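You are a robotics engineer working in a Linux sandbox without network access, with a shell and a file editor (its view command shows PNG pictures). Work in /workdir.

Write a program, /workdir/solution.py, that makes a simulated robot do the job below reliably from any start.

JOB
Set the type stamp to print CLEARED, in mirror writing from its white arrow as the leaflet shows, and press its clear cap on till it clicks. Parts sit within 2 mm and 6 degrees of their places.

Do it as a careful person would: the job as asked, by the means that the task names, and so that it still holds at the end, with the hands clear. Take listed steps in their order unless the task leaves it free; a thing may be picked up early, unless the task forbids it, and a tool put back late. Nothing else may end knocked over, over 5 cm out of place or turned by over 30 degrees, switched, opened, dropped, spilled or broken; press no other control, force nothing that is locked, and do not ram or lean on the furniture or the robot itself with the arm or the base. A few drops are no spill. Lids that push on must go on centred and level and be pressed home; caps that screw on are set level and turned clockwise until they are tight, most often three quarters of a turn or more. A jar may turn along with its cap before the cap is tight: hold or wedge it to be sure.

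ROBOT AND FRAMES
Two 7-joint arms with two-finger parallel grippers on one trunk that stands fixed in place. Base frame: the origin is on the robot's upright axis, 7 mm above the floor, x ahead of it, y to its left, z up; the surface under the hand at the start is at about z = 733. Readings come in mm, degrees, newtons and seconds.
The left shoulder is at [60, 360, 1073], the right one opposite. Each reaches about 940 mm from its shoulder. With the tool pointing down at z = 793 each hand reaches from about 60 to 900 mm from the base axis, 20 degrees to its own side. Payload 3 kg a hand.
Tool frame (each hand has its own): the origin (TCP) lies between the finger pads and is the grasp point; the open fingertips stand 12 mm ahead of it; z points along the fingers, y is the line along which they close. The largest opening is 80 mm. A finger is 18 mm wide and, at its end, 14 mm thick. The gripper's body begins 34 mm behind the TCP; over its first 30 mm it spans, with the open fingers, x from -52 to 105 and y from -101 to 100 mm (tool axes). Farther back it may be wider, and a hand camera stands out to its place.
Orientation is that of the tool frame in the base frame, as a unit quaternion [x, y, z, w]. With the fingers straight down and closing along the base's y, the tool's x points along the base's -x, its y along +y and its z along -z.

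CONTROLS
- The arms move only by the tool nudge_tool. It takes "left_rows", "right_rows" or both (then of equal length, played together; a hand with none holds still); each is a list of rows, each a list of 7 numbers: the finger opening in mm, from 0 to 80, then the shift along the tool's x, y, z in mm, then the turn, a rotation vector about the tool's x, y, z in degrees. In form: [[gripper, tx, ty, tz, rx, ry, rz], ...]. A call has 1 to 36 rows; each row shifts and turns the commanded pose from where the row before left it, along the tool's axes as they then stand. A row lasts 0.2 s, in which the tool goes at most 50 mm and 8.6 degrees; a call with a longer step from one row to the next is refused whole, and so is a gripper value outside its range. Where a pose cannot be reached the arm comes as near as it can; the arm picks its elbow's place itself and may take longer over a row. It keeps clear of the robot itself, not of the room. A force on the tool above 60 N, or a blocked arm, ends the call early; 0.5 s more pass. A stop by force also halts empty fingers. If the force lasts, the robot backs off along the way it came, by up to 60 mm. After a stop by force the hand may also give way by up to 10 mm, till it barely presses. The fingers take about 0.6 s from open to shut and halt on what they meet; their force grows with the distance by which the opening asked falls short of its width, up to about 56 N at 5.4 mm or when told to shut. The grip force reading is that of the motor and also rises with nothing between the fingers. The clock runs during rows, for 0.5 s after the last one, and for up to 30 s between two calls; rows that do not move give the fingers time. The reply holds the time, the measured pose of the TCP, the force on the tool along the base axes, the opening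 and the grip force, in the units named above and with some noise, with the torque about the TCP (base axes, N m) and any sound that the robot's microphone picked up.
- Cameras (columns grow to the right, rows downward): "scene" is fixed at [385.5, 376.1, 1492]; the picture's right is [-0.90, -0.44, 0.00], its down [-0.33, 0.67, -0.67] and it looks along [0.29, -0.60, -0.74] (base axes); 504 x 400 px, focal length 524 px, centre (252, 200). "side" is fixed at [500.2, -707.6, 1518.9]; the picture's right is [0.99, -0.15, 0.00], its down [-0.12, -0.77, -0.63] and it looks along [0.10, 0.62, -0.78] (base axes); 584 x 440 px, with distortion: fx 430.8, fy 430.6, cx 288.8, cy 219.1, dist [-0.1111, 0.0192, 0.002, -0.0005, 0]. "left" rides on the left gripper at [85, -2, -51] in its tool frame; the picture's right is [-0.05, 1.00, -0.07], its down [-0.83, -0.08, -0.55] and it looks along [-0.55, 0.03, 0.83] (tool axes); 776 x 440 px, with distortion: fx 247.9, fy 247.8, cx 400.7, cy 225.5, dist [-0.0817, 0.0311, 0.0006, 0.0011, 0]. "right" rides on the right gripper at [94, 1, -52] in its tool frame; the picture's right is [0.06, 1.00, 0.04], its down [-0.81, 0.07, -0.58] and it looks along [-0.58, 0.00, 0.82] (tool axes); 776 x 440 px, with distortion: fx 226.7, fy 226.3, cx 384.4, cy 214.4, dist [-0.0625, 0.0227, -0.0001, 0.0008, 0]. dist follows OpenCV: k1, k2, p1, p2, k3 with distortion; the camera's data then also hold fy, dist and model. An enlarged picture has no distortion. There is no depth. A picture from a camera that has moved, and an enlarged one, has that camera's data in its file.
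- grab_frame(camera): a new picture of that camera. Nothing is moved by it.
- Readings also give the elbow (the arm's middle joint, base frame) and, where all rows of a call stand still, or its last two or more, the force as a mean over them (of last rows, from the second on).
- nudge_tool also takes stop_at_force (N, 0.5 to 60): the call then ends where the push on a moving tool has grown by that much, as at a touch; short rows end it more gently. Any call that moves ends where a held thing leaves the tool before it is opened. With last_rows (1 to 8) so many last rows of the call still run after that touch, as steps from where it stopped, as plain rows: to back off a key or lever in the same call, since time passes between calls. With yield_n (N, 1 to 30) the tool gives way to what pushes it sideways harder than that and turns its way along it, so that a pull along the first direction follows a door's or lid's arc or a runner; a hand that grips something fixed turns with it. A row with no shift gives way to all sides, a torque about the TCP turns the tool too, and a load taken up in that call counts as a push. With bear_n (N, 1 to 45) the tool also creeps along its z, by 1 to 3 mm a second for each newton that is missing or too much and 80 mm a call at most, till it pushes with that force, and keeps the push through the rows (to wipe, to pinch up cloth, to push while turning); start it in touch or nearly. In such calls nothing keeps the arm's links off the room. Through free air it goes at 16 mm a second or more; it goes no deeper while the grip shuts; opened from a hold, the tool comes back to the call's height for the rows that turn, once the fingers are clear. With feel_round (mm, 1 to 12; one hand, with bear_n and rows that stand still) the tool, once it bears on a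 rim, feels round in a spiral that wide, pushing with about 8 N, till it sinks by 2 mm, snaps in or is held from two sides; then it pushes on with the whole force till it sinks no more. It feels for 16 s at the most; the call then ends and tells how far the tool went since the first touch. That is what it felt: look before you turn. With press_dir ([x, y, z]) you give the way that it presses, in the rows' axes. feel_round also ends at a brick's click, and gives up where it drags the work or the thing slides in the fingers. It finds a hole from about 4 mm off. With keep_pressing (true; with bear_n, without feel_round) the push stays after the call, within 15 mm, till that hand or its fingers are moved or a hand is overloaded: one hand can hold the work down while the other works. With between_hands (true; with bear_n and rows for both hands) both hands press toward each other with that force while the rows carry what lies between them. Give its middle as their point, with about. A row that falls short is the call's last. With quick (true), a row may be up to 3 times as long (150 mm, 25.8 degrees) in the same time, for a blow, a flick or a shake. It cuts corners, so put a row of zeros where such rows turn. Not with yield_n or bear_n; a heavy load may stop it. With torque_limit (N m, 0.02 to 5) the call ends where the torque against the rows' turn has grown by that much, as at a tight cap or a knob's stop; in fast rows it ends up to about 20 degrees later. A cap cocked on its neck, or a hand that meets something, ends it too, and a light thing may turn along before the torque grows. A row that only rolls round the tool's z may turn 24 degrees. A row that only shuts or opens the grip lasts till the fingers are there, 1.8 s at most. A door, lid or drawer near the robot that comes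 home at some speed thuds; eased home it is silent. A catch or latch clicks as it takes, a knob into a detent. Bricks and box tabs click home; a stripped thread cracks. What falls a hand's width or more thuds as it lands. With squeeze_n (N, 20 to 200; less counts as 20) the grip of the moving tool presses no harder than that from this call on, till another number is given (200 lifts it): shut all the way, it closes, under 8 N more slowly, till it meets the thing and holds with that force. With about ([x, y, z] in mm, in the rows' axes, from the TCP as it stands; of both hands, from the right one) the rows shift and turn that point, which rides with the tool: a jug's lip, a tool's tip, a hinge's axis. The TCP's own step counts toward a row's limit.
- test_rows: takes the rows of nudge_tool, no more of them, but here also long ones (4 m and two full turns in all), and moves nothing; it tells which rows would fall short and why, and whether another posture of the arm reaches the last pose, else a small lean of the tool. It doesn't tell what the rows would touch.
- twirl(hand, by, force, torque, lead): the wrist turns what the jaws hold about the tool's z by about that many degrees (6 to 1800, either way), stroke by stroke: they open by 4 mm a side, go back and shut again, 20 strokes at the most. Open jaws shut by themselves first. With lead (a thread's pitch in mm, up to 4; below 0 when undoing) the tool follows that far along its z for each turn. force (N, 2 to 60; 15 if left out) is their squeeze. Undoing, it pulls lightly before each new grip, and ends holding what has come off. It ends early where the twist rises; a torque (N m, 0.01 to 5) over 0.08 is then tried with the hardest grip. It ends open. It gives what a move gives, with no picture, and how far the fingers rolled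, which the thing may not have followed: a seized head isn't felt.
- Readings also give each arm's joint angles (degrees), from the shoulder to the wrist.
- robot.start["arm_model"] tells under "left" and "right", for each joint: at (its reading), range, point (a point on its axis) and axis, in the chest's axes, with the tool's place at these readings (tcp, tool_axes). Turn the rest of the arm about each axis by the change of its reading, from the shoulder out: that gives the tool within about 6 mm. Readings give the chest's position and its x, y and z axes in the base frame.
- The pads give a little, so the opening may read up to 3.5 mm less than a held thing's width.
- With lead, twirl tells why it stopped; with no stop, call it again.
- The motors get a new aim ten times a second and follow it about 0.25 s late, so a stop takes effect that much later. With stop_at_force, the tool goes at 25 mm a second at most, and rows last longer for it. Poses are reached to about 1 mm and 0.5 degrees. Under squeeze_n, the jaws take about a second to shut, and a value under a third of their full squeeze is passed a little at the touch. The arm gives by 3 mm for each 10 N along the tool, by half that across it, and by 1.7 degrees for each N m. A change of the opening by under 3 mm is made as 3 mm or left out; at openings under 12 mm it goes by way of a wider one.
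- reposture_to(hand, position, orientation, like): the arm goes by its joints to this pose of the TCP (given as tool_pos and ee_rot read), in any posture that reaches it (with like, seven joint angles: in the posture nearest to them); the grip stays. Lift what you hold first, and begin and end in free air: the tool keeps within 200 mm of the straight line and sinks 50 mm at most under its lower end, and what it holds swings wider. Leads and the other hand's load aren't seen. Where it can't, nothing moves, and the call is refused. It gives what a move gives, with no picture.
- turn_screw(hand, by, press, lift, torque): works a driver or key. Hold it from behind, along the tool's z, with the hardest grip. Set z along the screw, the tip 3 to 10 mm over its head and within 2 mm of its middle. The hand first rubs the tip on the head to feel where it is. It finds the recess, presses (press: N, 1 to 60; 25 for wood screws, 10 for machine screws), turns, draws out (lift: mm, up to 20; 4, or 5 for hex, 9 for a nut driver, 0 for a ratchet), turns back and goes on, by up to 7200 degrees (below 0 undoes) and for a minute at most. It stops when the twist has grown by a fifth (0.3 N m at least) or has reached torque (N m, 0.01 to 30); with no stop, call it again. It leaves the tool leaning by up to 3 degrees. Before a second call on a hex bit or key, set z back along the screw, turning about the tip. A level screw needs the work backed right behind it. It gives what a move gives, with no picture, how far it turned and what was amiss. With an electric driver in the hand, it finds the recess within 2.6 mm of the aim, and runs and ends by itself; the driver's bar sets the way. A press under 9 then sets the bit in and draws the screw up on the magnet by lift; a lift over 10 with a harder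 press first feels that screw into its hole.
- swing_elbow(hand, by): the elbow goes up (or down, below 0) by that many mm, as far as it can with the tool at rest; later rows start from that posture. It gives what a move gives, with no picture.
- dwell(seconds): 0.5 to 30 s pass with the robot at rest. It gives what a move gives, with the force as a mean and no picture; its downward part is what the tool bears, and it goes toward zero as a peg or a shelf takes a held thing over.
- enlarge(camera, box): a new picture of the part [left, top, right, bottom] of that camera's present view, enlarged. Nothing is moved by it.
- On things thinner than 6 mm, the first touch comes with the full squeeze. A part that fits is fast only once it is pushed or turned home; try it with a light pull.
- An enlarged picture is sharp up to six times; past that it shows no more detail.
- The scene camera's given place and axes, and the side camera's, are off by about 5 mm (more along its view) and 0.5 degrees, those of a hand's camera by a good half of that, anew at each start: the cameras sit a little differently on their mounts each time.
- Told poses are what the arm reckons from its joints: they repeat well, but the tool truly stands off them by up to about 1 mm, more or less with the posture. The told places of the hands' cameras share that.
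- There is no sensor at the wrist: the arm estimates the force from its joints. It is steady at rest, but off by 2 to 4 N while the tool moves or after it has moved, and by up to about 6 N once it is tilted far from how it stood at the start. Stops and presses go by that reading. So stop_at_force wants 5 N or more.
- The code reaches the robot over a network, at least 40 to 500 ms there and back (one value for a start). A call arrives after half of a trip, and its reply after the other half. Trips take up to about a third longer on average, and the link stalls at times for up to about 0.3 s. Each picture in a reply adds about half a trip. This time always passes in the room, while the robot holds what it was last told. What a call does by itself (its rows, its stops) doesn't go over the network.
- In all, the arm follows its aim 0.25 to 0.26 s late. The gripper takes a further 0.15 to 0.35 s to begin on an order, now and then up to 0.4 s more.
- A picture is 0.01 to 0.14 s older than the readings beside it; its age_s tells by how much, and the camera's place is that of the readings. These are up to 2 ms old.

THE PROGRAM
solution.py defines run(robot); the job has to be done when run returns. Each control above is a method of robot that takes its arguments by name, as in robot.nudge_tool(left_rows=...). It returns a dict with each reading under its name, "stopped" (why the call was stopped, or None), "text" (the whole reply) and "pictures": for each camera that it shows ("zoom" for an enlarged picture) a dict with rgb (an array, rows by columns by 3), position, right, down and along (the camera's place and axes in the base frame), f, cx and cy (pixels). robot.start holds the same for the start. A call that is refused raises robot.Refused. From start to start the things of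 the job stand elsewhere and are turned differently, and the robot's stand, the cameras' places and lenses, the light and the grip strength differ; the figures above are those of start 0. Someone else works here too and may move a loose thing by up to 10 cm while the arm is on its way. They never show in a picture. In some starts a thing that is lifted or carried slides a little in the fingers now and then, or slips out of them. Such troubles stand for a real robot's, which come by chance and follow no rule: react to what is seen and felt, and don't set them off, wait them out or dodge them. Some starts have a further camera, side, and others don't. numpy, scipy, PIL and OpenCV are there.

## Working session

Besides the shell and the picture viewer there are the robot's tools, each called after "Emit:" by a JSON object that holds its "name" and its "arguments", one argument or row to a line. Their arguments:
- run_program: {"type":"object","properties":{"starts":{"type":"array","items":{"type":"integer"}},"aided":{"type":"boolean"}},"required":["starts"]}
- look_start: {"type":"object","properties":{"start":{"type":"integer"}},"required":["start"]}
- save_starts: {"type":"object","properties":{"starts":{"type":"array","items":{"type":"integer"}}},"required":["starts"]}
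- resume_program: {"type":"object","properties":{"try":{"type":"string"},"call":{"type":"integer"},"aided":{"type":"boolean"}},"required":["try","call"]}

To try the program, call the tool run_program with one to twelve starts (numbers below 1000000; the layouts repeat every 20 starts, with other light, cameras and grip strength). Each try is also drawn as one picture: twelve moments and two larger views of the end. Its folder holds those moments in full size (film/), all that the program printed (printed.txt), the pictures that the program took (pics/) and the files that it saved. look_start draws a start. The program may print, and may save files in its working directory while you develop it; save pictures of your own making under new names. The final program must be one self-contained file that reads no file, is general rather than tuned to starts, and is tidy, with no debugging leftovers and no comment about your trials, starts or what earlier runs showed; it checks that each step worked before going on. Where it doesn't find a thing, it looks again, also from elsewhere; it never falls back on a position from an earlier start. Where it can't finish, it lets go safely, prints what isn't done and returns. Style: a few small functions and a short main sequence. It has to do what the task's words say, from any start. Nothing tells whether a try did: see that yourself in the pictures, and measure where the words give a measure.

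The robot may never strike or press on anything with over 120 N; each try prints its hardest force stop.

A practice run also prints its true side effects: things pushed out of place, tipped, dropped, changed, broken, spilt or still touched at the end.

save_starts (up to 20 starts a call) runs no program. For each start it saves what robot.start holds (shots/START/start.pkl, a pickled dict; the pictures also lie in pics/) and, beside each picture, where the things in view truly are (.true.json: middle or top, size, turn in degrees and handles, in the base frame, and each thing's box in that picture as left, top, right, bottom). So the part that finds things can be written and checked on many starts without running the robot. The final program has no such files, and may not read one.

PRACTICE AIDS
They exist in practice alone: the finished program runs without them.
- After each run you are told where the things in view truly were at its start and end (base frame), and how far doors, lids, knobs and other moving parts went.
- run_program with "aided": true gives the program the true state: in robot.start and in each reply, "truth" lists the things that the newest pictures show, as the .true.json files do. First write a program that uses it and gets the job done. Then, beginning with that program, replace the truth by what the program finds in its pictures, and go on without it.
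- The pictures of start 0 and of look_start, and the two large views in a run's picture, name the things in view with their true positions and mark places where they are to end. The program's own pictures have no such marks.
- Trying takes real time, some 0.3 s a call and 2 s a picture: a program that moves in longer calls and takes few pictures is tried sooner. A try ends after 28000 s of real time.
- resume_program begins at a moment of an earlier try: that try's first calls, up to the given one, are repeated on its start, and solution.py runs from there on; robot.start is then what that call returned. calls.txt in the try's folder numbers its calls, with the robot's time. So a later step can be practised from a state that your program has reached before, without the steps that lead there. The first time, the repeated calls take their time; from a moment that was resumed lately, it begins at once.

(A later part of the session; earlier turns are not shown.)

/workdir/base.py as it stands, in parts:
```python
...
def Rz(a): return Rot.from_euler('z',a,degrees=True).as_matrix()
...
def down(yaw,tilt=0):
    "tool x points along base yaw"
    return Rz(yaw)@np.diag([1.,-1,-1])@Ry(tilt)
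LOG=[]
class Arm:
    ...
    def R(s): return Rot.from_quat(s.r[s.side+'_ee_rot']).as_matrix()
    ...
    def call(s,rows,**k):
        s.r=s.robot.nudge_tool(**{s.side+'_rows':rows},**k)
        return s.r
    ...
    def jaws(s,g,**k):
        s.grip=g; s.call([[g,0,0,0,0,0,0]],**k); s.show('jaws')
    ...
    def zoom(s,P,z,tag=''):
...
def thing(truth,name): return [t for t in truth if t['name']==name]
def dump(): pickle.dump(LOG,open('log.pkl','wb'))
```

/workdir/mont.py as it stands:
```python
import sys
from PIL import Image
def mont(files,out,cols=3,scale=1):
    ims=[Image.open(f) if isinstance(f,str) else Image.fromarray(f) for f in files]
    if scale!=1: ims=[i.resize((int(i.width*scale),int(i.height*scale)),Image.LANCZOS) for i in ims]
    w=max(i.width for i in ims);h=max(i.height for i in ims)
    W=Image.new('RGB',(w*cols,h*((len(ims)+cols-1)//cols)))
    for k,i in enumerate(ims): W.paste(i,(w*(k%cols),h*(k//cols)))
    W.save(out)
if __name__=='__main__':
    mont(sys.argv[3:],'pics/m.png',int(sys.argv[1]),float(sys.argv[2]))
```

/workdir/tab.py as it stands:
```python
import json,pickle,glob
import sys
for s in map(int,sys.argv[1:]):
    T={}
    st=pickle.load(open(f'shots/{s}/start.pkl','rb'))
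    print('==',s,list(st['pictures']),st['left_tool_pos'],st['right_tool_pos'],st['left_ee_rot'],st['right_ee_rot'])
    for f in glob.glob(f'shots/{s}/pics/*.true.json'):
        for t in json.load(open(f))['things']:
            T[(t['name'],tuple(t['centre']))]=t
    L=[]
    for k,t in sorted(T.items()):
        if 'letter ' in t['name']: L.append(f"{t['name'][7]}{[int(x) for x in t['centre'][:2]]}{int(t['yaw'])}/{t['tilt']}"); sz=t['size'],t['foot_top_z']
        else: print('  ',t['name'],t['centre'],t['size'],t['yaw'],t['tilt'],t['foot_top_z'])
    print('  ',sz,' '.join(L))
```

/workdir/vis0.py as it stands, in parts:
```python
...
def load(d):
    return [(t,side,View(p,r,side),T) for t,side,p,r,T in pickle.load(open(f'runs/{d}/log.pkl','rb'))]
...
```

View /workdir/pics/m.png

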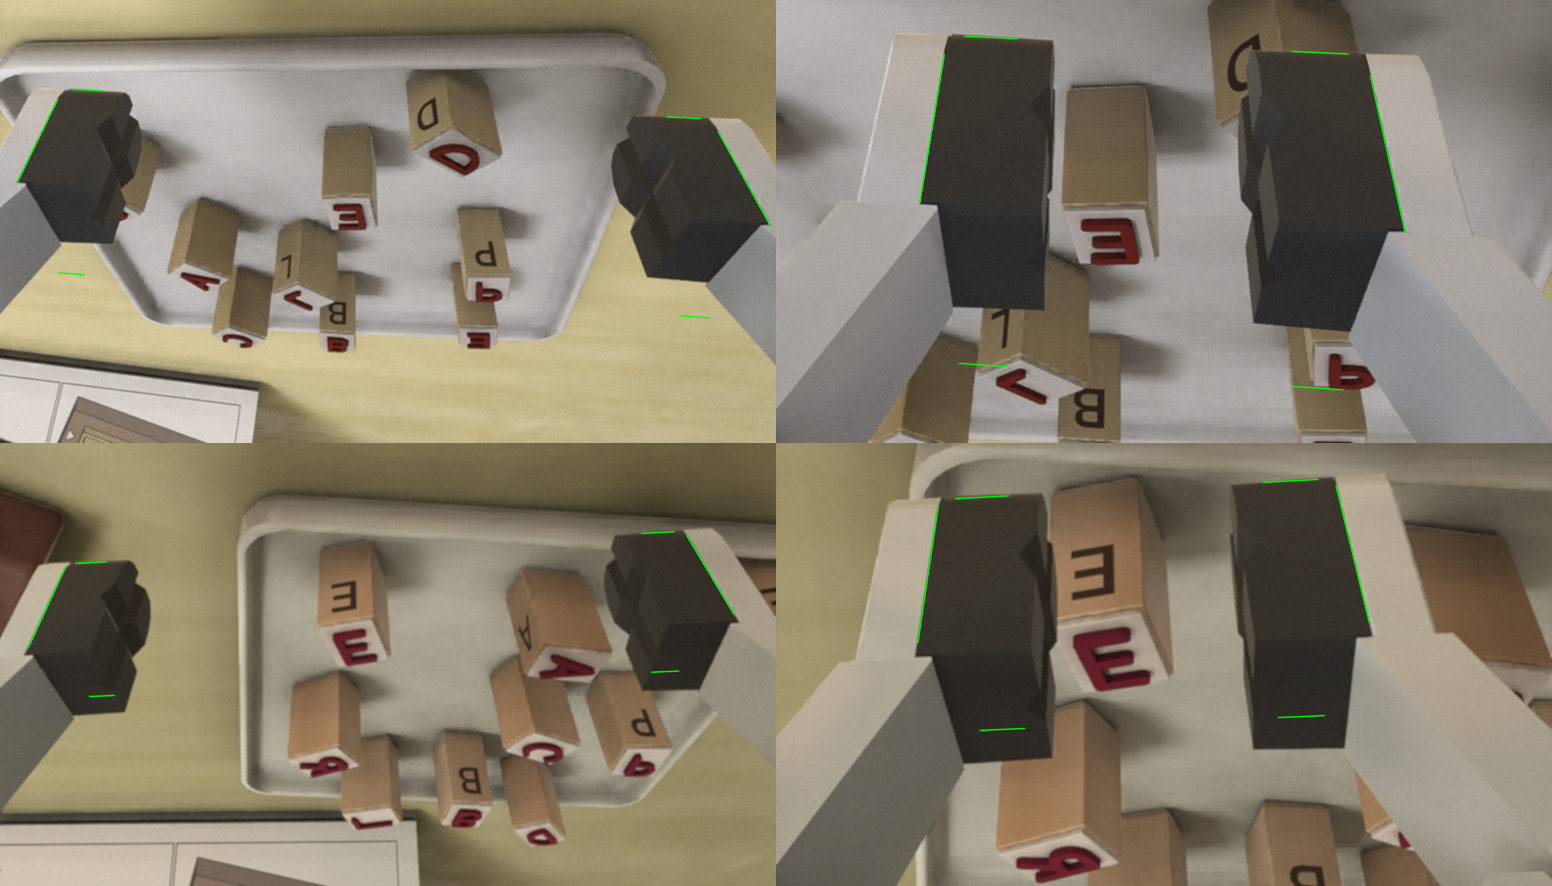

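```bash
cd /workdir
cat >> base.py <<'E'
import builtins
_f=open('out.txt','w') if __name__!='base' else None
def print(*a): builtins.print(*a,file=_f,flush=True)
E
cat > e3.py <<'E'
class Arm2(Arm):
    def __init__(s,*a):
        super().__init__(*a);s.cp,s.cR=s.p,s.R
    def to(s,p,R=None,step=35,turn=8,still=0,**k):
        p=np.array(p,float);R=s.cR if R is None else R
        p0,R0=s.cp,s.cR
        rv=Rot.from_matrix(R0.T@R).as_rotvec()
        n=int(max(1,np.ceil(np.linalg.norm(p-p0)/step),np.ceil(np.degrees(np.linalg.norm(rv))/turn)))
        rows=[[float(s.grip),*map(float,(R0@Rot.from_rotvec(rv*i/n).as_matrix()).T@(p-p0)/n),*map(float,np.degrees(rv)/n)] for i in range(n)]+[[s.grip,0,0,0,0,0,0]]*still
        s.call(rows,**k);s.cp,s.cR=p,R;s.err('to')
        if s.r['stopped']: s.cp,s.cR=s.p,s.R
    def err(s,t):
        r=s.r;d=s.side
        print(t,r['t'],np.round(s.p-s.cp,1),np.round(Rot.from_matrix(s.R@s.cR.T).as_rotvec(degrees=True),1),'F',r[d+'_ft_force'],'op',r[d+'_opening'],r[d+'_finger_force'],r['stopped'],[v for k,v in r.items() if 'sound' in k or 'hear' in k])
    def wait(s,t=.5): s.r=s.robot.dwell(seconds=t);s.err('   dw')
E
cat > e4.py <<'E'
def run(robot):
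    T=robot.start['truth']
    L=Arm2(robot,'left');Rr=Arm2(robot,'right')
    h=thing(T,'stamp holder')[0];c=thing(T,'letter c block')[0]
    z0=h['foot_top_z'][0]
    Rr.to([450,-400,1000],down(180));Rr.wait();Rr.wait();Rr.wait(2)
    y=c['yaw'];L.grip=26
    L.to([*c['centre'][:2],z0+55],down(y));L.wait();L.wait();L.wait(2)
    for d in ([.3,0,0],[.3,0,0],[0,.3,0],[-.6,-.3,0]):
        L.to(L.cp+d);L.wait()
    L.to([*c['centre'][:2],c['foot_top_z'][1]+1],down(y),stop_at_force=6,still=3)
    L.jaws(0,squeeze_n=40)
    L.zoom(L.p-[0,0,10],4)
    L.to([*c['centre'][:2],z0+70],down(y))
    y=53+180;s=16.435/17
    P=np.array([612.38,-21.57,768.6+24+4])+Rz(53)@[51*s,0,0]
    L.to(P+[0,0,20],down(y))
    L.to(P,still=3)
    L.zoom(L.p-[0,0,15],4)
    for dx,dy in [(0,0),(.5,0),(-.5,0),(1,0),(-1,0),(0,.5),(0,-.5),(0,1),(0,-1),(1.5,0),(-1.5,0),(2,0),(-2,0)]:
        print('--- off',dx,dy)
        Q=P+Rz(y)@[dx,dy,0]
        L.to(Q,still=4)
        e=L.p-Q
        if np.linalg.norm(e)>.25:
            L.cp=L.p;L.cR=L.R;L.to(Q,down(y),still=4)
        L.to(Q-[0,0,16],step=1,stop_at_force=6)
        if dx==dy==0: print(L.r['text'])
        L.wait()
        L.zoom(L.p-[0,0,15],4)
        print([(t['centre'],t['yaw'],t['tilt']) for t in LOG[-1][-1] if t['name'] in('stamp holder','letter c block')])
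        L.to(Q,down(y),step=4)
    dump()
E
cat base.py e3.py e4.py > solution.py
```

```text
(no output)
```

Emit:
{"name": "run_program", "arguments": {
  "starts": [1],
  "aided": true
}}

```text
start 1: the program ran to its end; ended at 126 s after 100 calls; force stops 0; side effects: stamp type1 is still touched; picture: runs/006_start1/film.png
truly, at the start (base frame, mm): stamp holder middle [612.0, -21.0, 755.0], turned 53.0 degrees; letter c block middle [657.0, 158.0, 756.0], turned 143.0 degrees; letter l block middle [615.0, 184.0, 756.0], turned -43.0 degrees; letter e block middle [557.0, 198.0, 756.0], turned 99.0 degrees; letter a block middle [604.0, 149.0, 756.0], turned 143.0 degrees; letter r block middle [564.0, 127.0, 756.0], turned 38.0 degrees; letter e block middle [640.0, 246.0, 756.0], turned 99.0 degrees; letter d block middle [525.0, 223.0, 756.0], turned -39.0 degrees; stamp cap middle [616.0, -181.0, 758.0], turned 87.0 degrees; cap tray middle [609.0, -191.0, 746.0], turned -83.0 degrees; letter p block middle [599.0, 242.0, 756.0], turned -82.0 degrees; type stamp leaflet middle [868.0, -70.0, 873.0], turned -99.0 degrees; type tray middle [603.0, 192.0, 746.0], turned -85.0 degrees; letter b block middle [654.0, 196.0, 756.0], turned -88.0 degrees
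truly, at the end (base frame, mm): stamp holder middle [612.0, -21.0, 755.0], turned 53.0 degrees; letter c block middle [643.0, 19.0, 782.0], turned -127.0 degrees; letter l block middle [615.0, 184.0, 756.0], turned -43.0 degrees; letter e block middle [557.0, 198.0, 756.0], turned 99.0 degrees; letter a block middle [604.0, 149.0, 756.0], turned 143.0 degrees; letter r block middle [564.0, 127.0, 756.0], turned 38.0 degrees; letter e block middle [640.0, 246.0, 756.0], turned 99.0 degrees; letter d block middle [525.0, 223.0, 756.0], turned -39.0 degrees; stamp cap middle [616.0, -181.0, 758.0], turned 87.0 degrees; letter b block middle [654.0, 196.0, 756.0], turned -88.0 degrees; type tray middle [603.0, 192.0, 746.0], turned -85.0 degrees; cap tray middle [609.0, -191.0, 746.0], turned -83.0 degrees; letter p block middle [599.0, 242.0, 756.0], turned -82.0 degrees; type stamp leaflet middle [868.0, -70.0, 873.0], turned -99.0 degrees
```

```bash
cd /workdir; D=$(ls -d runs/* | tail -1); cat $D/out.txt | cut -c1-190 | grep -v '^right\|^chest'; python3 mont.py 4 0.6 $(ls $D/pics/*.png | grep -v 000_)
```

```text
to 2.6 [-0.3  0.1 -1. ] [ 0.1 -0.1  0. ] F [0.7, -1.2, 0.2] op 79.9 0.1 None []
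   dw 3.6 [-0.5  0.  -0.9] [0. 0. 0.] F [1.3, -0.5, 0.2] op 79.9 0.1 None []
   dw 4.7 [-0.5  0.1 -0.9] [0. 0. 0.] F [1.3, -0.5, 0.1] op 79.9 0.1 None []
   dw 7.3 [-0.5  0.1 -0.9] [0. 0. 0.] F [1.2, -0.5, 0.1] op 79.9 0.1 None []
to 9.7 [0.  0.2 0.1] [-0.1  0.1  0. ] F [1.3, -0.4, 0.2] op 25.9 0.1 None []
   dw 10.7 [0.1 0.2 0.2] [-0.2  0.1  0.1] F [1.3, -0.4, -0.2] op 25.9 0.0 None []
   dw 11.8 [0.1 0.3 0.2] [-0.2  0.1  0.1] F [1.3, -0.4, -0.2] op 25.9 0.0 None []
   dw 14.4 [0.1 0.2 0.2] [-0.2  0.1  0.1] F [1.3, -0.5, -0.1] op 25.9 0.0 None []
to 15.1 [-0.2  0.2  0.2] [-0.2  0.1  0.1] F [1.3, -0.5, -0.2] op 25.9 0.0 None []
   dw 16.2 [-0.2  0.2  0.2] [-0.2  0.1  0.1] F [1.3, -0.4, -0.2] op 25.9 0.0 None []
to 17.0 [0.6 0.2 0.2] [-0.2  0.2  0.1] F [0.3, 0.2, 0.4] op 25.9 0.2 None []
   dw 18.0 [0.6 0.3 0.2] [-0.2  0.1  0.1] F [0.2, 0.1, 0.4] op 25.9 0.1 None []
to 18.8 [0.6 0.  0.2] [-0.2  0.1  0.1] F [0.3, 0.1, 0.4] op 25.9 0.0 None []
   dw 19.8 [0.6 0.  0.1] [-0.2  0.1  0.1] F [0.3, 0.1, 0.4] op 25.9 0.1 None []
to 20.6 [0.2 0.4 0. ] [-0.2  0.1  0.1] F [-1.4, 0.3, 0.1] op 25.9 0.0 None []
   dw 21.7 [ 0.2  0.5 -0.1] [-0.2  0.1  0.1] F [-1.3, 0.3, 0.3] op 25.9 0.1 None []
to 23.9 [0.3 0.5 0. ] [-0.2  0.1  0.1] F [-0.4, -0.8, 1.5] op 25.9 0.2 None []
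jaws 25.9 [657.3, 158.5, 769.1] [0.317, 0.949, -0.002, 0.0] F [-0.4, -0.7, 1.5] T [0.05, 0.03, 0.08] op 16.6 32.5 None None
to 27.0 [0.3 0.2 0. ] [-0.2  0.2  0.1] F [-0.4, -1.1, -0.9] op 16.6 32.5 None []
to 29.9 [0.  0.5 0.4] [-0.1  0.1 -0. ] F [0.8, -0.3, 0.2] op 16.6 32.0 None []
to 31.3 [0.2 0.7 0.2] [-0.1  0.1 -0.1] F [1.4, 0.1, 0.1] op 16.6 32.2 None []
--- off 0 0
to 33.0 [0.2 0.7 0.2] [-0.1  0.1 -0.1] F [1.4, 0.1, 0.2] op 16.6 32.2 None []
to 34.5 [-0.3 -0.3  0.4] [-0.1  0.1 -0.1] F [2.0, 0.4, 1.1] op 16.6 32.4 None []
to 37.8 [ 0.1 -0.6  6.4] [-0.1  0.1 -0.1] F [1.1, 0.7, 1.8] op 16.6 32.6 stopped in row 14 (left hand): the force on the tool changed by as much as was asked; the commanded pose now lies on 
t: 37.8
left_tool_pos: [642.2, 17.2, 787.0]
left_ee_rot: [-0.445, 0.895, 0.0, -0.001]
left_ft_force: [1.1, 0.7, 1.8]
left_torque: [-0.11, 0.28, -0.04]
left_opening: 16.6
left_finger_force: 32.6
left_joint angles: [36.6, 45.0, -6.8, 95.9, 7.8, 39.5, 78.6]
left_elbow: [292.0, 200.2, 1238.0]
left joints allow a turn about the tool's z of: [320.0, -60.0]
stopped in row 14 (left hand): the force on the tool changed by as much as was asked; the commanded pose now lies on the row's line, as far along as the tool got
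   dw 38.8 [0.1 0.  0. ] [0. 0. 0.] F [1.1, 0.7, 1.9] op 16.6 32.3 None []
[([613.0, -22.0, 755.0], 53.0, 0), ([642.0, 18.0, 772.0], -127.0, 0)]
to 40.1 [-0.6  0.3 -0.3] [ 0.1 -0.2  0.2] F [0.1, -0.8, -1.1] op 16.6 31.8 None []
--- off 0.5 0
to 41.6 [-0.1  0.6 -0.2] [ 0.1 -0.2  0.2] F [0.1, -0.8, -1.2] op 16.6 32.4 None []
to 43.2 [-0.9 -0.5 -0.2] [ 0.1 -0.2  0.2] F [0.3, -1.4, -0.6] op 16.6 32.7 None []
to 45.1 [-0.1 -0.1 13.8] [ 0.1 -0.2  0.2] F [0.9, -1.3, 1.1] op 16.6 32.6 stopped in row 7 (left hand): the force on the tool changed by as much as was asked; the commanded pose now lies on 
   dw 46.1 [-0.4 -0.5 -0.1] [0. 0. 0.] F [0.2, -0.6, 0.6] op 16.6 32.4 None []
[([612.0, -22.0, 755.0], 53.0, 0), ([641.0, 17.0, 779.0], -127.0, 0)]
to 47.0 [-0.2 -0.3 -0.1] [-0.2  0.2 -0.3] F [0.1, -1.2, -2.1] op 16.6 31.8 None []
--- off -0.5 0
to 48.6 [ 0.2 -0.2  0.1] [-0.2  0.2 -0.2] F [0.5, -0.7, -2.0] op 16.6 32.0 None []
to 50.1 [ 0.1 -0.3  0.1] [ 0.1 -0.2 -0.2] F [0.0, -1.2, 0.0] op 16.6 32.9 None []
to 52.0 [-0.1 -0.3 15.1] [ 0.1 -0.2 -0.2] F [-0.6, -0.6, 0.0] op 16.6 32.4 stopped in row 6 (left hand): the force on the tool changed by as much as was asked; the commanded pose now lies on
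   dw 53.0 [-0.4  0.4  0. ] [0. 0. 0.] F [-0.4, -0.1, 0.3] op 16.6 32.2 None []
[([612.0, -22.0, 755.0], 53.0, 0), ([642.0, 19.0, 781.0], -127.0, 0)]
to 53.9 [-0.4 -0.  -0.2] [-0.4  0.2  0.3] F [-0.3, -0.1, 1.0] op 16.6 32.4 None []
--- off 1 0
to 55.4 [-0.5  0.4  0. ] [-0.2  0.2  0.2] F [-0.2, -0.9, 0.8] op 16.6 32.5 None []
to 57.0 [ 0.2 -0.5 -0.1] [ 0.1 -0.2 -0.3] F [0.4, -1.1, 0.6] op 16.6 32.4 None []
to 60.2 [ 0.1 -0.   6.2] [ 0.1 -0.2 -0.3] F [2.7, 0.2, 1.2] op 16.6 32.1 stopped in row 13 (left hand): the force on the tool changed by as much as was asked; the commanded pose now lies on 
   dw 61.3 [ 0.1 -0.1  0. ] [0. 0. 0.] F [2.6, 0.2, 1.2] op 16.6 32.6 None []
[([612.0, -22.0, 755.0], 53.0, 0), ([642.0, 17.0, 772.0], -127.0, 0)]
to 62.5 [ 0.2 -0.6  0.1] [0.4 0.2 0.2] F [-0.2, -0.6, -0.8] op 16.6 32.7 None []
--- off -1 0
to 64.1 [-0.3  0.2  0.4] [0.4 0.2 0.2] F [0.7, -0.9, -1.1] op 16.6 32.4 None []
to 65.7 [ 0.4 -0.5  0.2] [-0.3  0.1  0.3] F [0.6, -1.5, -0.1] op 16.6 32.7 None []
to 67.3 [ 0.7 -0.9 14.9] [-0.3  0.1  0.3] F [2.3, -1.9, 0.7] op 16.6 32.6 stopped in row 5 (left hand): the force on the tool changed by as much as was asked; the commanded pose now lies on 
   dw 68.3 [-0.5  0.4  0. ] [0. 0. 0.] F [2.4, -1.0, 0.9] op 16.6 32.3 None []
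[([612.0, -22.0, 755.0], 53.0, 0), ([643.0, 19.0, 781.0], -127.0, 0)]
to 69.2 [-0.9  0.2  0.1] [ 0.1 -0.2 -0.3] F [2.1, 0.0, -0.5] op 16.6 32.7 None []
--- off 0 0.5
to 70.8 [-0.4  0.2 -0.1] [ 0.1 -0.2 -0.3] F [2.2, -0.2, -0.3] op 16.6 32.5 None []
to 72.3 [-0.1  0.5 -0.1] [-0.3  0.1 -0.3] F [-0.2, 0.2, 0.1] op 16.6 32.6 None []
to 74.2 [-0.2 -0.4 14.1] [-0.3  0.1 -0.3] F [0.2, 0.9, 1.1] op 16.6 32.7 stopped in row 6 (left hand): the force on the tool changed by as much as was asked; the commanded pose now lies on t
   dw 75.2 [-0.2  1.3  0.6] [0. 0. 0.] F [-0.4, 0.0, 1.1] op 16.6 32.7 None []
[([612.0, -22.0, 755.0], 53.0, 0), ([642.0, 19.0, 780.0], -127.0, 0)]
to 76.1 [ 0.5  0.9 -0.2] [ 0.1 -0.2  0.2] F [-0.3, 0.4, 0.7] op 16.6 32.4 None []
--- off 0 -0.5
to 77.6 [ 0.6  0.8 -0.1] [ 0.1 -0.2  0.2] F [0.7, -1.0, 0.6] op 16.6 32.9 None []
to 79.2 [-0.6 -0.3  0. ] [ 0.1  0.3 -0.2] F [0.9, 0.4, 0.5] op 16.6 32.5 None []
to 82.7 [-0.4 -0.4  6.1] [ 0.1  0.3 -0.2] F [0.7, -1.3, 1.3] op 16.6 32.2 stopped in row 15 (left hand): the force on the tool changed by as much as was asked; the commanded pose now lies on
   dw 83.8 [0. 0. 0.] [0. 0. 0.] F [0.8, -1.4, 1.1] op 16.6 32.2 None []
[([612.0, -21.0, 755.0], 53.0, 0), ([641.0, 18.0, 772.0], -127.0, 0)]
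to 85.0 [-0.2  0.5  0. ] [-0.3  0.   0.3] F [0.7, -0.9, -0.9] op 16.6 32.9 None []
--- off 0 1
to 86.6 [-0.2  0.3  0. ] [-0.3  0.   0.3] F [0.7, -0.3, -0.1] op 16.6 32.6 None []
to 88.2 [-0.3  0.2  0. ] [ 0.2 -0.3 -0.2] F [1.5, -0.9, 0.1] op 16.6 32.6 None []
to 89.9 [ 0.8 -0.4 14.9] [ 0.4 -0.1 -0.3] F [0.4, -0.1, 1.0] op 16.6 32.2 stopped in row 6 (left hand): the force on the tool changed by as much as was asked; the commanded pose now lies on 
   dw 91.0 [-1.   0.6  0. ] [0. 0. 0.] F [1.1, -0.9, 1.1] op 16.6 32.3 None []
[([612.0, -21.0, 755.0], 54.0, 0), ([643.0, 18.0, 781.0], -127.0, 0)]
to 91.8 [-1.2  1.2 -0.1] [-0.3 -0.2 -0.2] F [1.4, -0.1, 1.2] op 16.6 32.2 None []
--- off 0 -1
to 93.4 [-0.8  0.9 -0.4] [-0.3 -0.2 -0.2] F [1.1, -1.6, 1.4] op 16.6 32.8 None []
to 95.0 [ 0.  -0.1  0.5] [0.  0.3 0.3] F [1.1, -0.8, -1.2] op 16.6 33.2 None []
to 98.2 [0.  0.1 6.2] [-0.1  0.4  0.3] F [-0.3, -1.8, 1.9] op 16.6 32.3 stopped in row 14 (left hand): the force on the tool changed by as much as was asked; the commanded pose now lies on t
   dw 99.3 [ 0.1 -0.1  0. ] [ 0.1 -0.1 -0. ] F [-0.2, -1.8, 1.8] op 16.6 32.7 None []
[([612.0, -21.0, 755.0], 53.0, 0), ([641.0, 19.0, 772.0], -127.0, 0)]
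to 100.6 [-0.6 -0.6  0.2] [ 0.2  0.1 -0.2] F [1.5, -0.9, -0.8] op 16.6 32.2 None []
--- off 1.5 0
to 102.1 [-0.2  0.1  0.1] [ 0.2  0.1 -0.2] F [0.9, -0.5, -1.1] op 16.6 32.2 None []
to 103.7 [ 0.3 -0.3  0.1] [-0.1 -0.3  0.3] F [-0.3, -0.3, -1.1] op 16.6 32.0 None []
to 105.3 [ 0.8 -0.7 15. ] [-0.1 -0.3  0.3] F [-0.3, -1.3, 0.8] op 16.6 32.5 stopped in row 5 (left hand): the force on the tool changed by as much as was asked; the commanded pose now lies o
   dw 106.4 [-0.5  0.4  0. ] [0. 0. 0.] F [0.9, -1.3, 0.0] op 16.6 32.4 None []
[([612.0, -21.0, 755.0], 54.0, 0), ([641.0, 17.0, 781.0], -127.0, 0)]
to 107.3 [-0.7  0.6 -0.2] [ 0.2  0.1 -0.2] F [0.8, -1.9, -0.9] op 16.6 32.0 None []
--- off -1.5 0
to 108.8 [-0.4  0.3 -0.2] [ 0.2  0.1 -0.2] F [-0.2, -0.7, -1.3] op 16.6 32.0 None []
to 110.4 [-0.5  0.3 -0.2] [-0.1 -0.3 -0.2] F [-0.5, -0.4, 0.4] op 16.6 32.1 None []
to 112.2 [-0.3 -0.4 13.9] [-0.1 -0.3 -0.2] F [0.0, -0.9, 0.4] op 16.6 32.8 stopped in row 6 (left hand): the force on the tool changed by as much as was asked; the commanded pose now lies on
   dw 113.2 [0.1 0.  0.1] [0. 0. 0.] F [0.1, -0.8, 0.4] op 16.6 32.8 None []
[([612.0, -21.0, 755.0], 53.0, 0), ([643.0, 19.0, 780.0], -127.0, 0)]
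to 114.3 [ 0.1  0.3 -0.3] [-0.1  0.2  0.1] F [0.6, -1.2, -1.4] op 16.6 32.8 None []
--- off 2 0
to 115.8 [0.1 0.5 0. ] [-0.2  0.1  0.1] F [2.3, -0.6, 0.8] op 16.6 32.4 None []
to 117.4 [0.1 0.5 0. ] [-0.2  0.1  0.1] F [2.3, -0.6, 0.8] op 16.6 32.3 None []
to 119.1 [ 0.6 -0.  14.8] [-0.2  0.1  0.1] F [1.1, -1.5, 1.4] op 16.6 32.4 stopped in row 6 (left hand): the force on the tool changed by as much as was asked; the commanded pose now lies on
   dw 120.2 [0.  0.1 0. ] [0. 0. 0.] F [1.1, -1.5, 1.5] op 16.6 32.5 None []
[([612.0, -21.0, 755.0], 53.0, 0), ([642.0, 17.0, 781.0], -127.0, 0)]
to 121.1 [-0.3  0.3  0.3] [ 0.3 -0.1 -0.4] F [0.8, -0.1, 0.2] op 16.6 32.4 None []
--- off -2 0
to 122.6 [-0.1 -0.   0.2] [ 0.2 -0.2 -0.4] F [-0.4, -1.2, 1.4] op 16.6 32.0 None []
to 124.4 [-0.3 -0.3 14.8] [ 0.2 -0.2 -0.4] F [1.0, -1.3, 1.0] op 16.6 32.6 stopped in row 6 (left hand): the force on the tool changed by as much as was asked; the commanded pose now lies on
   dw 125.5 [0. 0. 0.] [0. 0. 0.] F [1.0, -1.3, 0.7] op 16.6 32.2 None []
[([612.0, -21.0, 755.0], 53.0, 0), ([643.0, 20.0, 781.0], -127.0, 0)]
to 126.3 [ 0.1 -0.2 -0.1] [-0.1  0.2  0.2] F [-0.9, -1.9, 0.6] op 16.6 32.2 None []
```

View /workdir/pics/m.png

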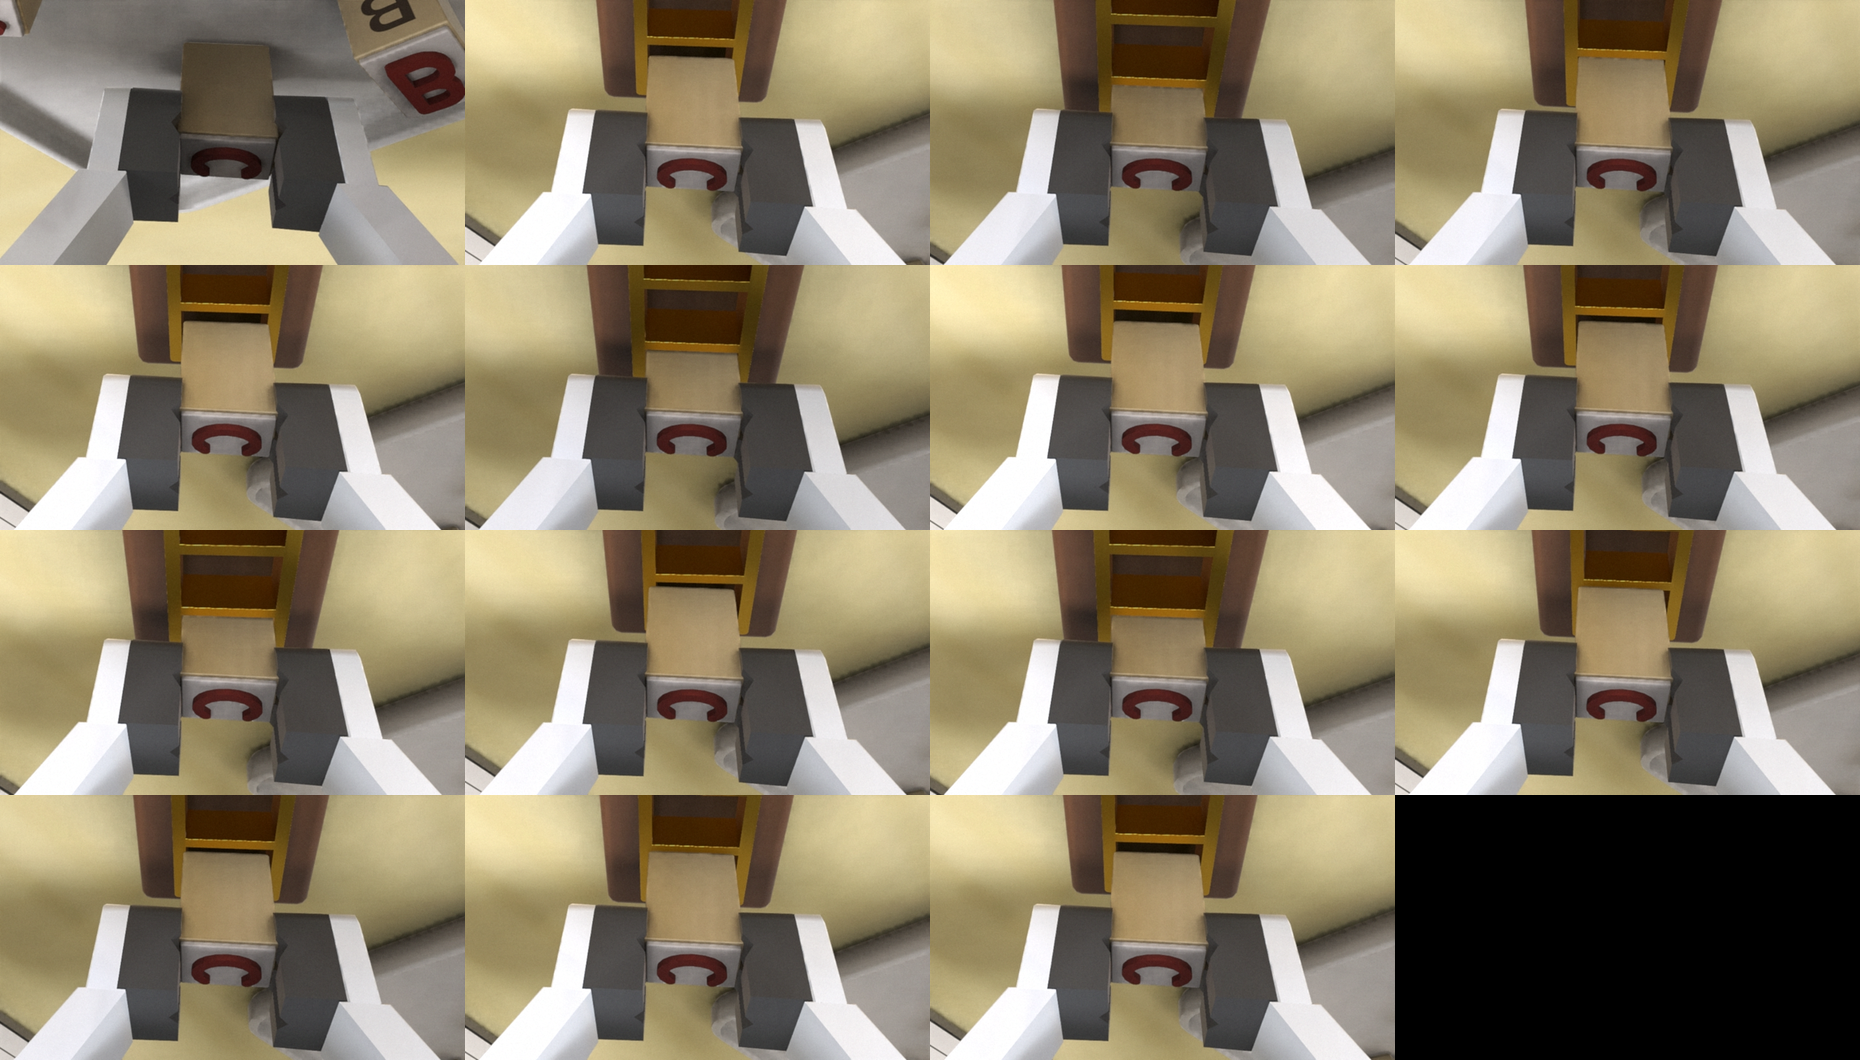

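```bash
cd /workdir
cat > a6.py <<'E'
import json,glob,numpy as np,cv2
from base import Rz
def things(s):
    T={}
    for f in glob.glob(f'shots/{s}/pics/*.true.json'):
        for t in json.load(open(f))['things']: T[(t['name'],tuple(t['centre']))]=t
    return list(T.values())
def rectpts(x0,x1,y0,y1):
    X,Y=np.meshgrid(np.linspace(x0,x1,19),np.linspace(y0,y1,15));return np.stack([X.ravel(),Y.ravel(),0*X.ravel()],1)
def sd(P,b,h):
    q=abs((P-b['centre'])@Rz(b['yaw']))[:,:2]-h
    return (np.linalg.norm(np.maximum(q,0),axis=1)+np.minimum(q.max(1),0)).min()
HAND=np.array([[32,102],[32,-102],[-32,102],[-32,-102],[-52,30],[-52,-30],[110,20],[110,-20],[70,20],[70,-20],[32,60],[32,-60]])
def ok(side,p,yaw,leaf,hz):
    d=np.array(p[:2])-[60,360*side];az=np.degrees(np.arctan2(d[1],d[0]))
    if np.linalg.norm(d)>780: return 'r'
    rel=(side*(yaw-180-az)+225)%360-225
    if not -200<rel<110: return 'w'
    if leaf:
        P=(np.c_[HAND,HAND[:,0]*0]@Rz(yaw).T+p-leaf['centre'])@Rz(leaf['yaw'])
        if ((abs(P[:,0])<220)&(P[:,1]>-96+.5*(hz+34)-10)).any(): return 'l'
    return '.'
if __name__=='__main__':
  for s in range(20):
    T=things(s);h=[t for t in T if t['name']=='stamp holder'][0];sc=h['size'][0]/152
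    leaf=([t for t in T if 'leaflet' in t['name']]+[None])[0]
    B=[t for t in T if t['name'].startswith('letter')];out=[]
    for i,l in enumerate('cleared'):
        b=[t for t in B if t['name'][7]==l][0];B.remove(b)
        cl=[]
        for rot,w in ((0,18),(90,14)):
            o=w*sc/2+2.5
            P=np.r_[rectpts(-9,9,o,o+14),rectpts(-9,9,-o-14,-o)]@Rz(b['yaw']+rot).T+b['centre']
            cl.append(min(sd(P,t,np.array([7,9])*sc) for t in B))
        S=np.array(h['centre'])+Rz(h['yaw'])@[(3-i)*17*sc,0,0]
        o=[ok(sd_,b['centre'],b['yaw']+f,leaf,28)+ok(sd_,S,h['yaw']+f,leaf,44) for sd_ in (1,-1) for f in (180,0)]
        tag='A' if '..' in o[::2] else 'B' if '..' in o else 'RELAY('+'|'.join(o)+')'
        out.append(f"{l}:{tag}"+(f"[{cl[0]:.0f},{cl[1]:.0f}]" if cl[0]<2 else ''))
    c=[t for t in T if t['name']=='stamp cap'][0]
    print(s,' '.join(out),'cap',[ok(-1,t['centre'],t['yaw']+f,leaf,25) for t in (c,h) for f in (0,180)])
E
python3 a6.py
cat > e5.py <<'E'
def run(robot):
    T=robot.start['truth']
    L=Arm2(robot,'left');Rr=Arm2(robot,'right')
    h=thing(T,'stamp holder')[0];c=thing(T,'letter c block')[0];cap=thing(T,'stamp cap')[0]
    z0=h['foot_top_z'][0]
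    def st(A,n):
        A.zoom(A.p-[0,0,15],4 if A is L else 1.7)
        print([(t['centre'],t['yaw'],t['tilt']) for t in LOG[-1][-1] if t['name'] in('stamp holder',n)])
    def tail(A): print('   >>',A.p,A.r['text'].split('chest axes')[1].split('\n',1)[-1][:400],[k for k in A.r if k not in robot.start])
    Rr.to([450,-400,1000],down(180))
    y=c['yaw'];L.grip=26
    L.to([*c['centre'][:2],z0+55],down(y))
    L.to([*c['centre'][:2],c['foot_top_z'][1]+1],down(y),stop_at_force=6,still=3)
    L.jaws(0,squeeze_n=40)
    L.to([*c['centre'][:2],z0+70],down(y))
    y=53+180;s=16.435/17
    P=np.array([612.38,-21.57,768.6+24+5])+Rz(53)@[51*s,0,0]
    L.to(P+[0,0,20],down(y))
    for dx,dy in [(0.5,-.5),(2.2,-.5),(-1.2,-.5),(0.5,1.2),(2,-2)]:
        print('--- off',dx,dy)
        Q=P+Rz(y)@[dx,dy,0]
        L.to(Q,down(y),still=2)
        L.call([[0,0,0,0,0,0,0]]*4,bear_n=8,feel_round=3);L.err('feel');tail(L)
        st(L,'letter c block')
        L.cp,L.cR=L.p,L.R
        L.to([*L.p[:2],Q[2]],step=4)
    L.to(P+Rz(y)@[.5,-.5,0],down(y),still=2)
    L.call([[0,0,0,0,0,0,0]]*4,bear_n=8,feel_round=3);L.err('feel');tail(L);L.cp,L.cR=L.p,L.R
    L.jaws(26);L.to(L.cp+[0,0,50]);st(L,'letter c block');L.to([450,400,1000],down(180))
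    A=Rr;A.grip=50
    A.to([*cap['centre'][:2],z0+80],down(cap['yaw']+180))
    A.to([*cap['centre'][:2],cap['foot_top_z'][1]-3],stop_at_force=6)
    A.jaws(0,squeeze_n=30);st(A,'stamp cap')
    A.to([*cap['centre'][:2],z0+100]);st(A,'stamp cap')
    A.to([612.47,-21.7,z0+100],down(233.2));st(A,'stamp cap')
    A.to([612.47,-21.7,z0+72],down(233.2));st(A,'stamp cap')
    A.to([612.47,-21.7,z0+35],step=2,stop_at_force=6);tail(A);st(A,'stamp cap')
    A.call([[0,0,0,0,0,0,0]]*4,bear_n=12,feel_round=3);A.err('feel');tail(A);A.cp,A.cR=A.p,A.R;st(A,'stamp cap')
    A.jaws(50);A.to(A.cp+[0,0,25]);A.jaws(0);st(A,'stamp cap')
    A.to(A.cp-[0,0,30],step=2,stop_at_force=6);tail(A)
    for f in (15,25,35,45):
        A.call([[0,0,0,0,0,0,0]]*10,bear_n=f);A.err('bear');tail(A);st(A,'stamp cap')
    A.cp,A.cR=A.p,A.R
    A.to(A.cp+[0,0,50]);st(A,'stamp cap')
    dump()
E
cat base.py e3.py e5.py > solution.py
```

```text
0 c:A l:A e:B a:A r:A e:A d:A cap ['.', '.', '.', '.']
1 c:A l:A[-0,15] e:A a:A r:A e:B d:A cap ['w', '.', 'w', '.']
2 c:A[-0,13] l:RELAY(.r|.r|r.|r.)[1,3] e:RELAY(.r|.r|r.|r.) a:A[2,10] r:A e:A d:A cap ['.', '.', '.', '.']
3 c:A[0,12] l:A e:A a:A r:B e:RELAY(.r|wr|r.|r.) d:RELAY(.r|.r|rl|r.) cap ['.', '.', '.', '.']
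4 c:A l:A e:A a:A r:B e:A d:A cap ['.', '.', 'r', 'r']
5 c:A[-2,11] l:A e:A a:A r:A e:RELAY(.r|.r|r.|r.) d:A cap ['.', 'w', '.', '.']
6 c:A l:RELAY(.r|wr|r.|rl) e:A a:A r:A e:A d:A cap ['.', '.', '.', '.']
7 c:A l:A e:B a:A r:A e:A d:A cap ['.', '.', '.', '.']
8 c:A l:A e:A a:A r:A e:A d:RELAY(l.|l.|r.|r.) cap ['.', '.', '.', '.']
9 c:A l:B e:A a:A r:A[0,18] e:RELAY(.r|.r|r.|r.)[1,4] d:RELAY(wr|.r|.r|.r) cap ['.', '.', '.', '.']
10 c:A l:A e:A a:A r:A e:B d:B cap ['.', '.', '.', '.']
11 c:A[-3,6] l:A e:A[2,15] a:A r:A e:A d:A cap ['w', '.', '.', '.']
12 c:A l:A e:A a:A r:RELAY(w.|.w|r.|r.) e:A d:A cap ['.', '.', '.', '.']
13 c:B[-2,12] l:A[-1,13] e:A a:A r:A e:A d:B[2,10] cap ['.', '.', '.', '.']
14 c:A l:A e:A a:A[-3,13] r:A e:A d:A cap ['.', '.', '.', '.']
15 c:A l:A e:A a:A r:A[1,10] e:A d:A cap ['.', '.', '.', 'w']
16 c:A[-1,4] l:A e:A a:B r:A e:RELAY(l.|l.|r.|r.) d:A cap ['l', 'l', '.', '.']
17 c:A[-2,14] l:A[-3,7] e:A a:A r:A e:A d:B cap ['.', '.', '.', '.']
18 c:A l:A e:A a:A r:A e:A d:A cap ['.', '.', '.', '.']
19 c:A l:A e:A a:A r:RELAY(w.|.w|r.|r.) e:A d:A cap ['.', '.', '.', '.']
```

Emit:
{"name": "run_program", "arguments": {
  "starts": [1],
  "aided": true
}}

```text
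start 1: the program ran to its end; ended at 139 s after 61 calls; force stops 0; side effects: none; picture: runs/007_start1/film.png
truly, at the start (base frame, mm): stamp holder middle [612.0, -21.0, 755.0], turned 53.0 degrees; letter c block middle [657.0, 158.0, 756.0], turned 143.0 degrees; letter l block middle [615.0, 184.0, 756.0], turned -43.0 degrees; letter e block middle [557.0, 198.0, 756.0], turned 99.0 degrees; letter a block middle [604.0, 149.0, 756.0], turned 143.0 degrees; letter r block middle [564.0, 127.0, 756.0], turned 38.0 degrees; letter e block middle [640.0, 246.0, 756.0], turned 99.0 degrees; letter d block middle [525.0, 223.0, 756.0], turned -39.0 degrees; stamp cap middle [616.0, -181.0, 758.0], turned 87.0 degrees; cap tray middle [609.0, -191.0, 746.0], turned -83.0 degrees; letter p block middle [599.0, 242.0, 756.0], turned -82.0 degrees; type stamp leaflet middle [868.0, -70.0, 873.0], turned -99.0 degrees; type tray middle [603.0, 192.0, 746.0], turned -85.0 degrees; letter b block middle [654.0, 196.0, 756.0], turned -88.0 degrees
truly, at the end (base frame, mm): stamp holder middle [612.0, -8.0, 755.0], turned 56.0 degrees; letter c block middle [640.0, 32.0, 772.0], turned -124.0 degrees; letter l block middle [615.0, 184.0, 756.0], turned -43.0 degrees; letter e block middle [557.0, 198.0, 756.0], turned 99.0 degrees; letter a block middle [604.0, 149.0, 756.0], turned 143.0 degrees; letter r block middle [564.0, 127.0, 756.0], turned 38.0 degrees; letter e block middle [640.0, 246.0, 756.0], turned 99.0 degrees; letter d block middle [525.0, 223.0, 756.0], turned -39.0 degrees; stamp cap middle [628.0, -178.0, 763.0], turned 77.0 degrees; cap tray middle [609.0, -191.0, 746.0], turned -83.0 degrees; type tray middle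 [603.0, 192.0, 746.0], turned -85.0 degrees; letter b block middle [654.0, 196.0, 756.0], turned -88.0 degrees; type stamp leaflet middle [868.0, -70.0, 873.0], turned -99.0 degrees; letter p block middle [599.0, 242.0, 756.0], turned -82.0 degrees
```

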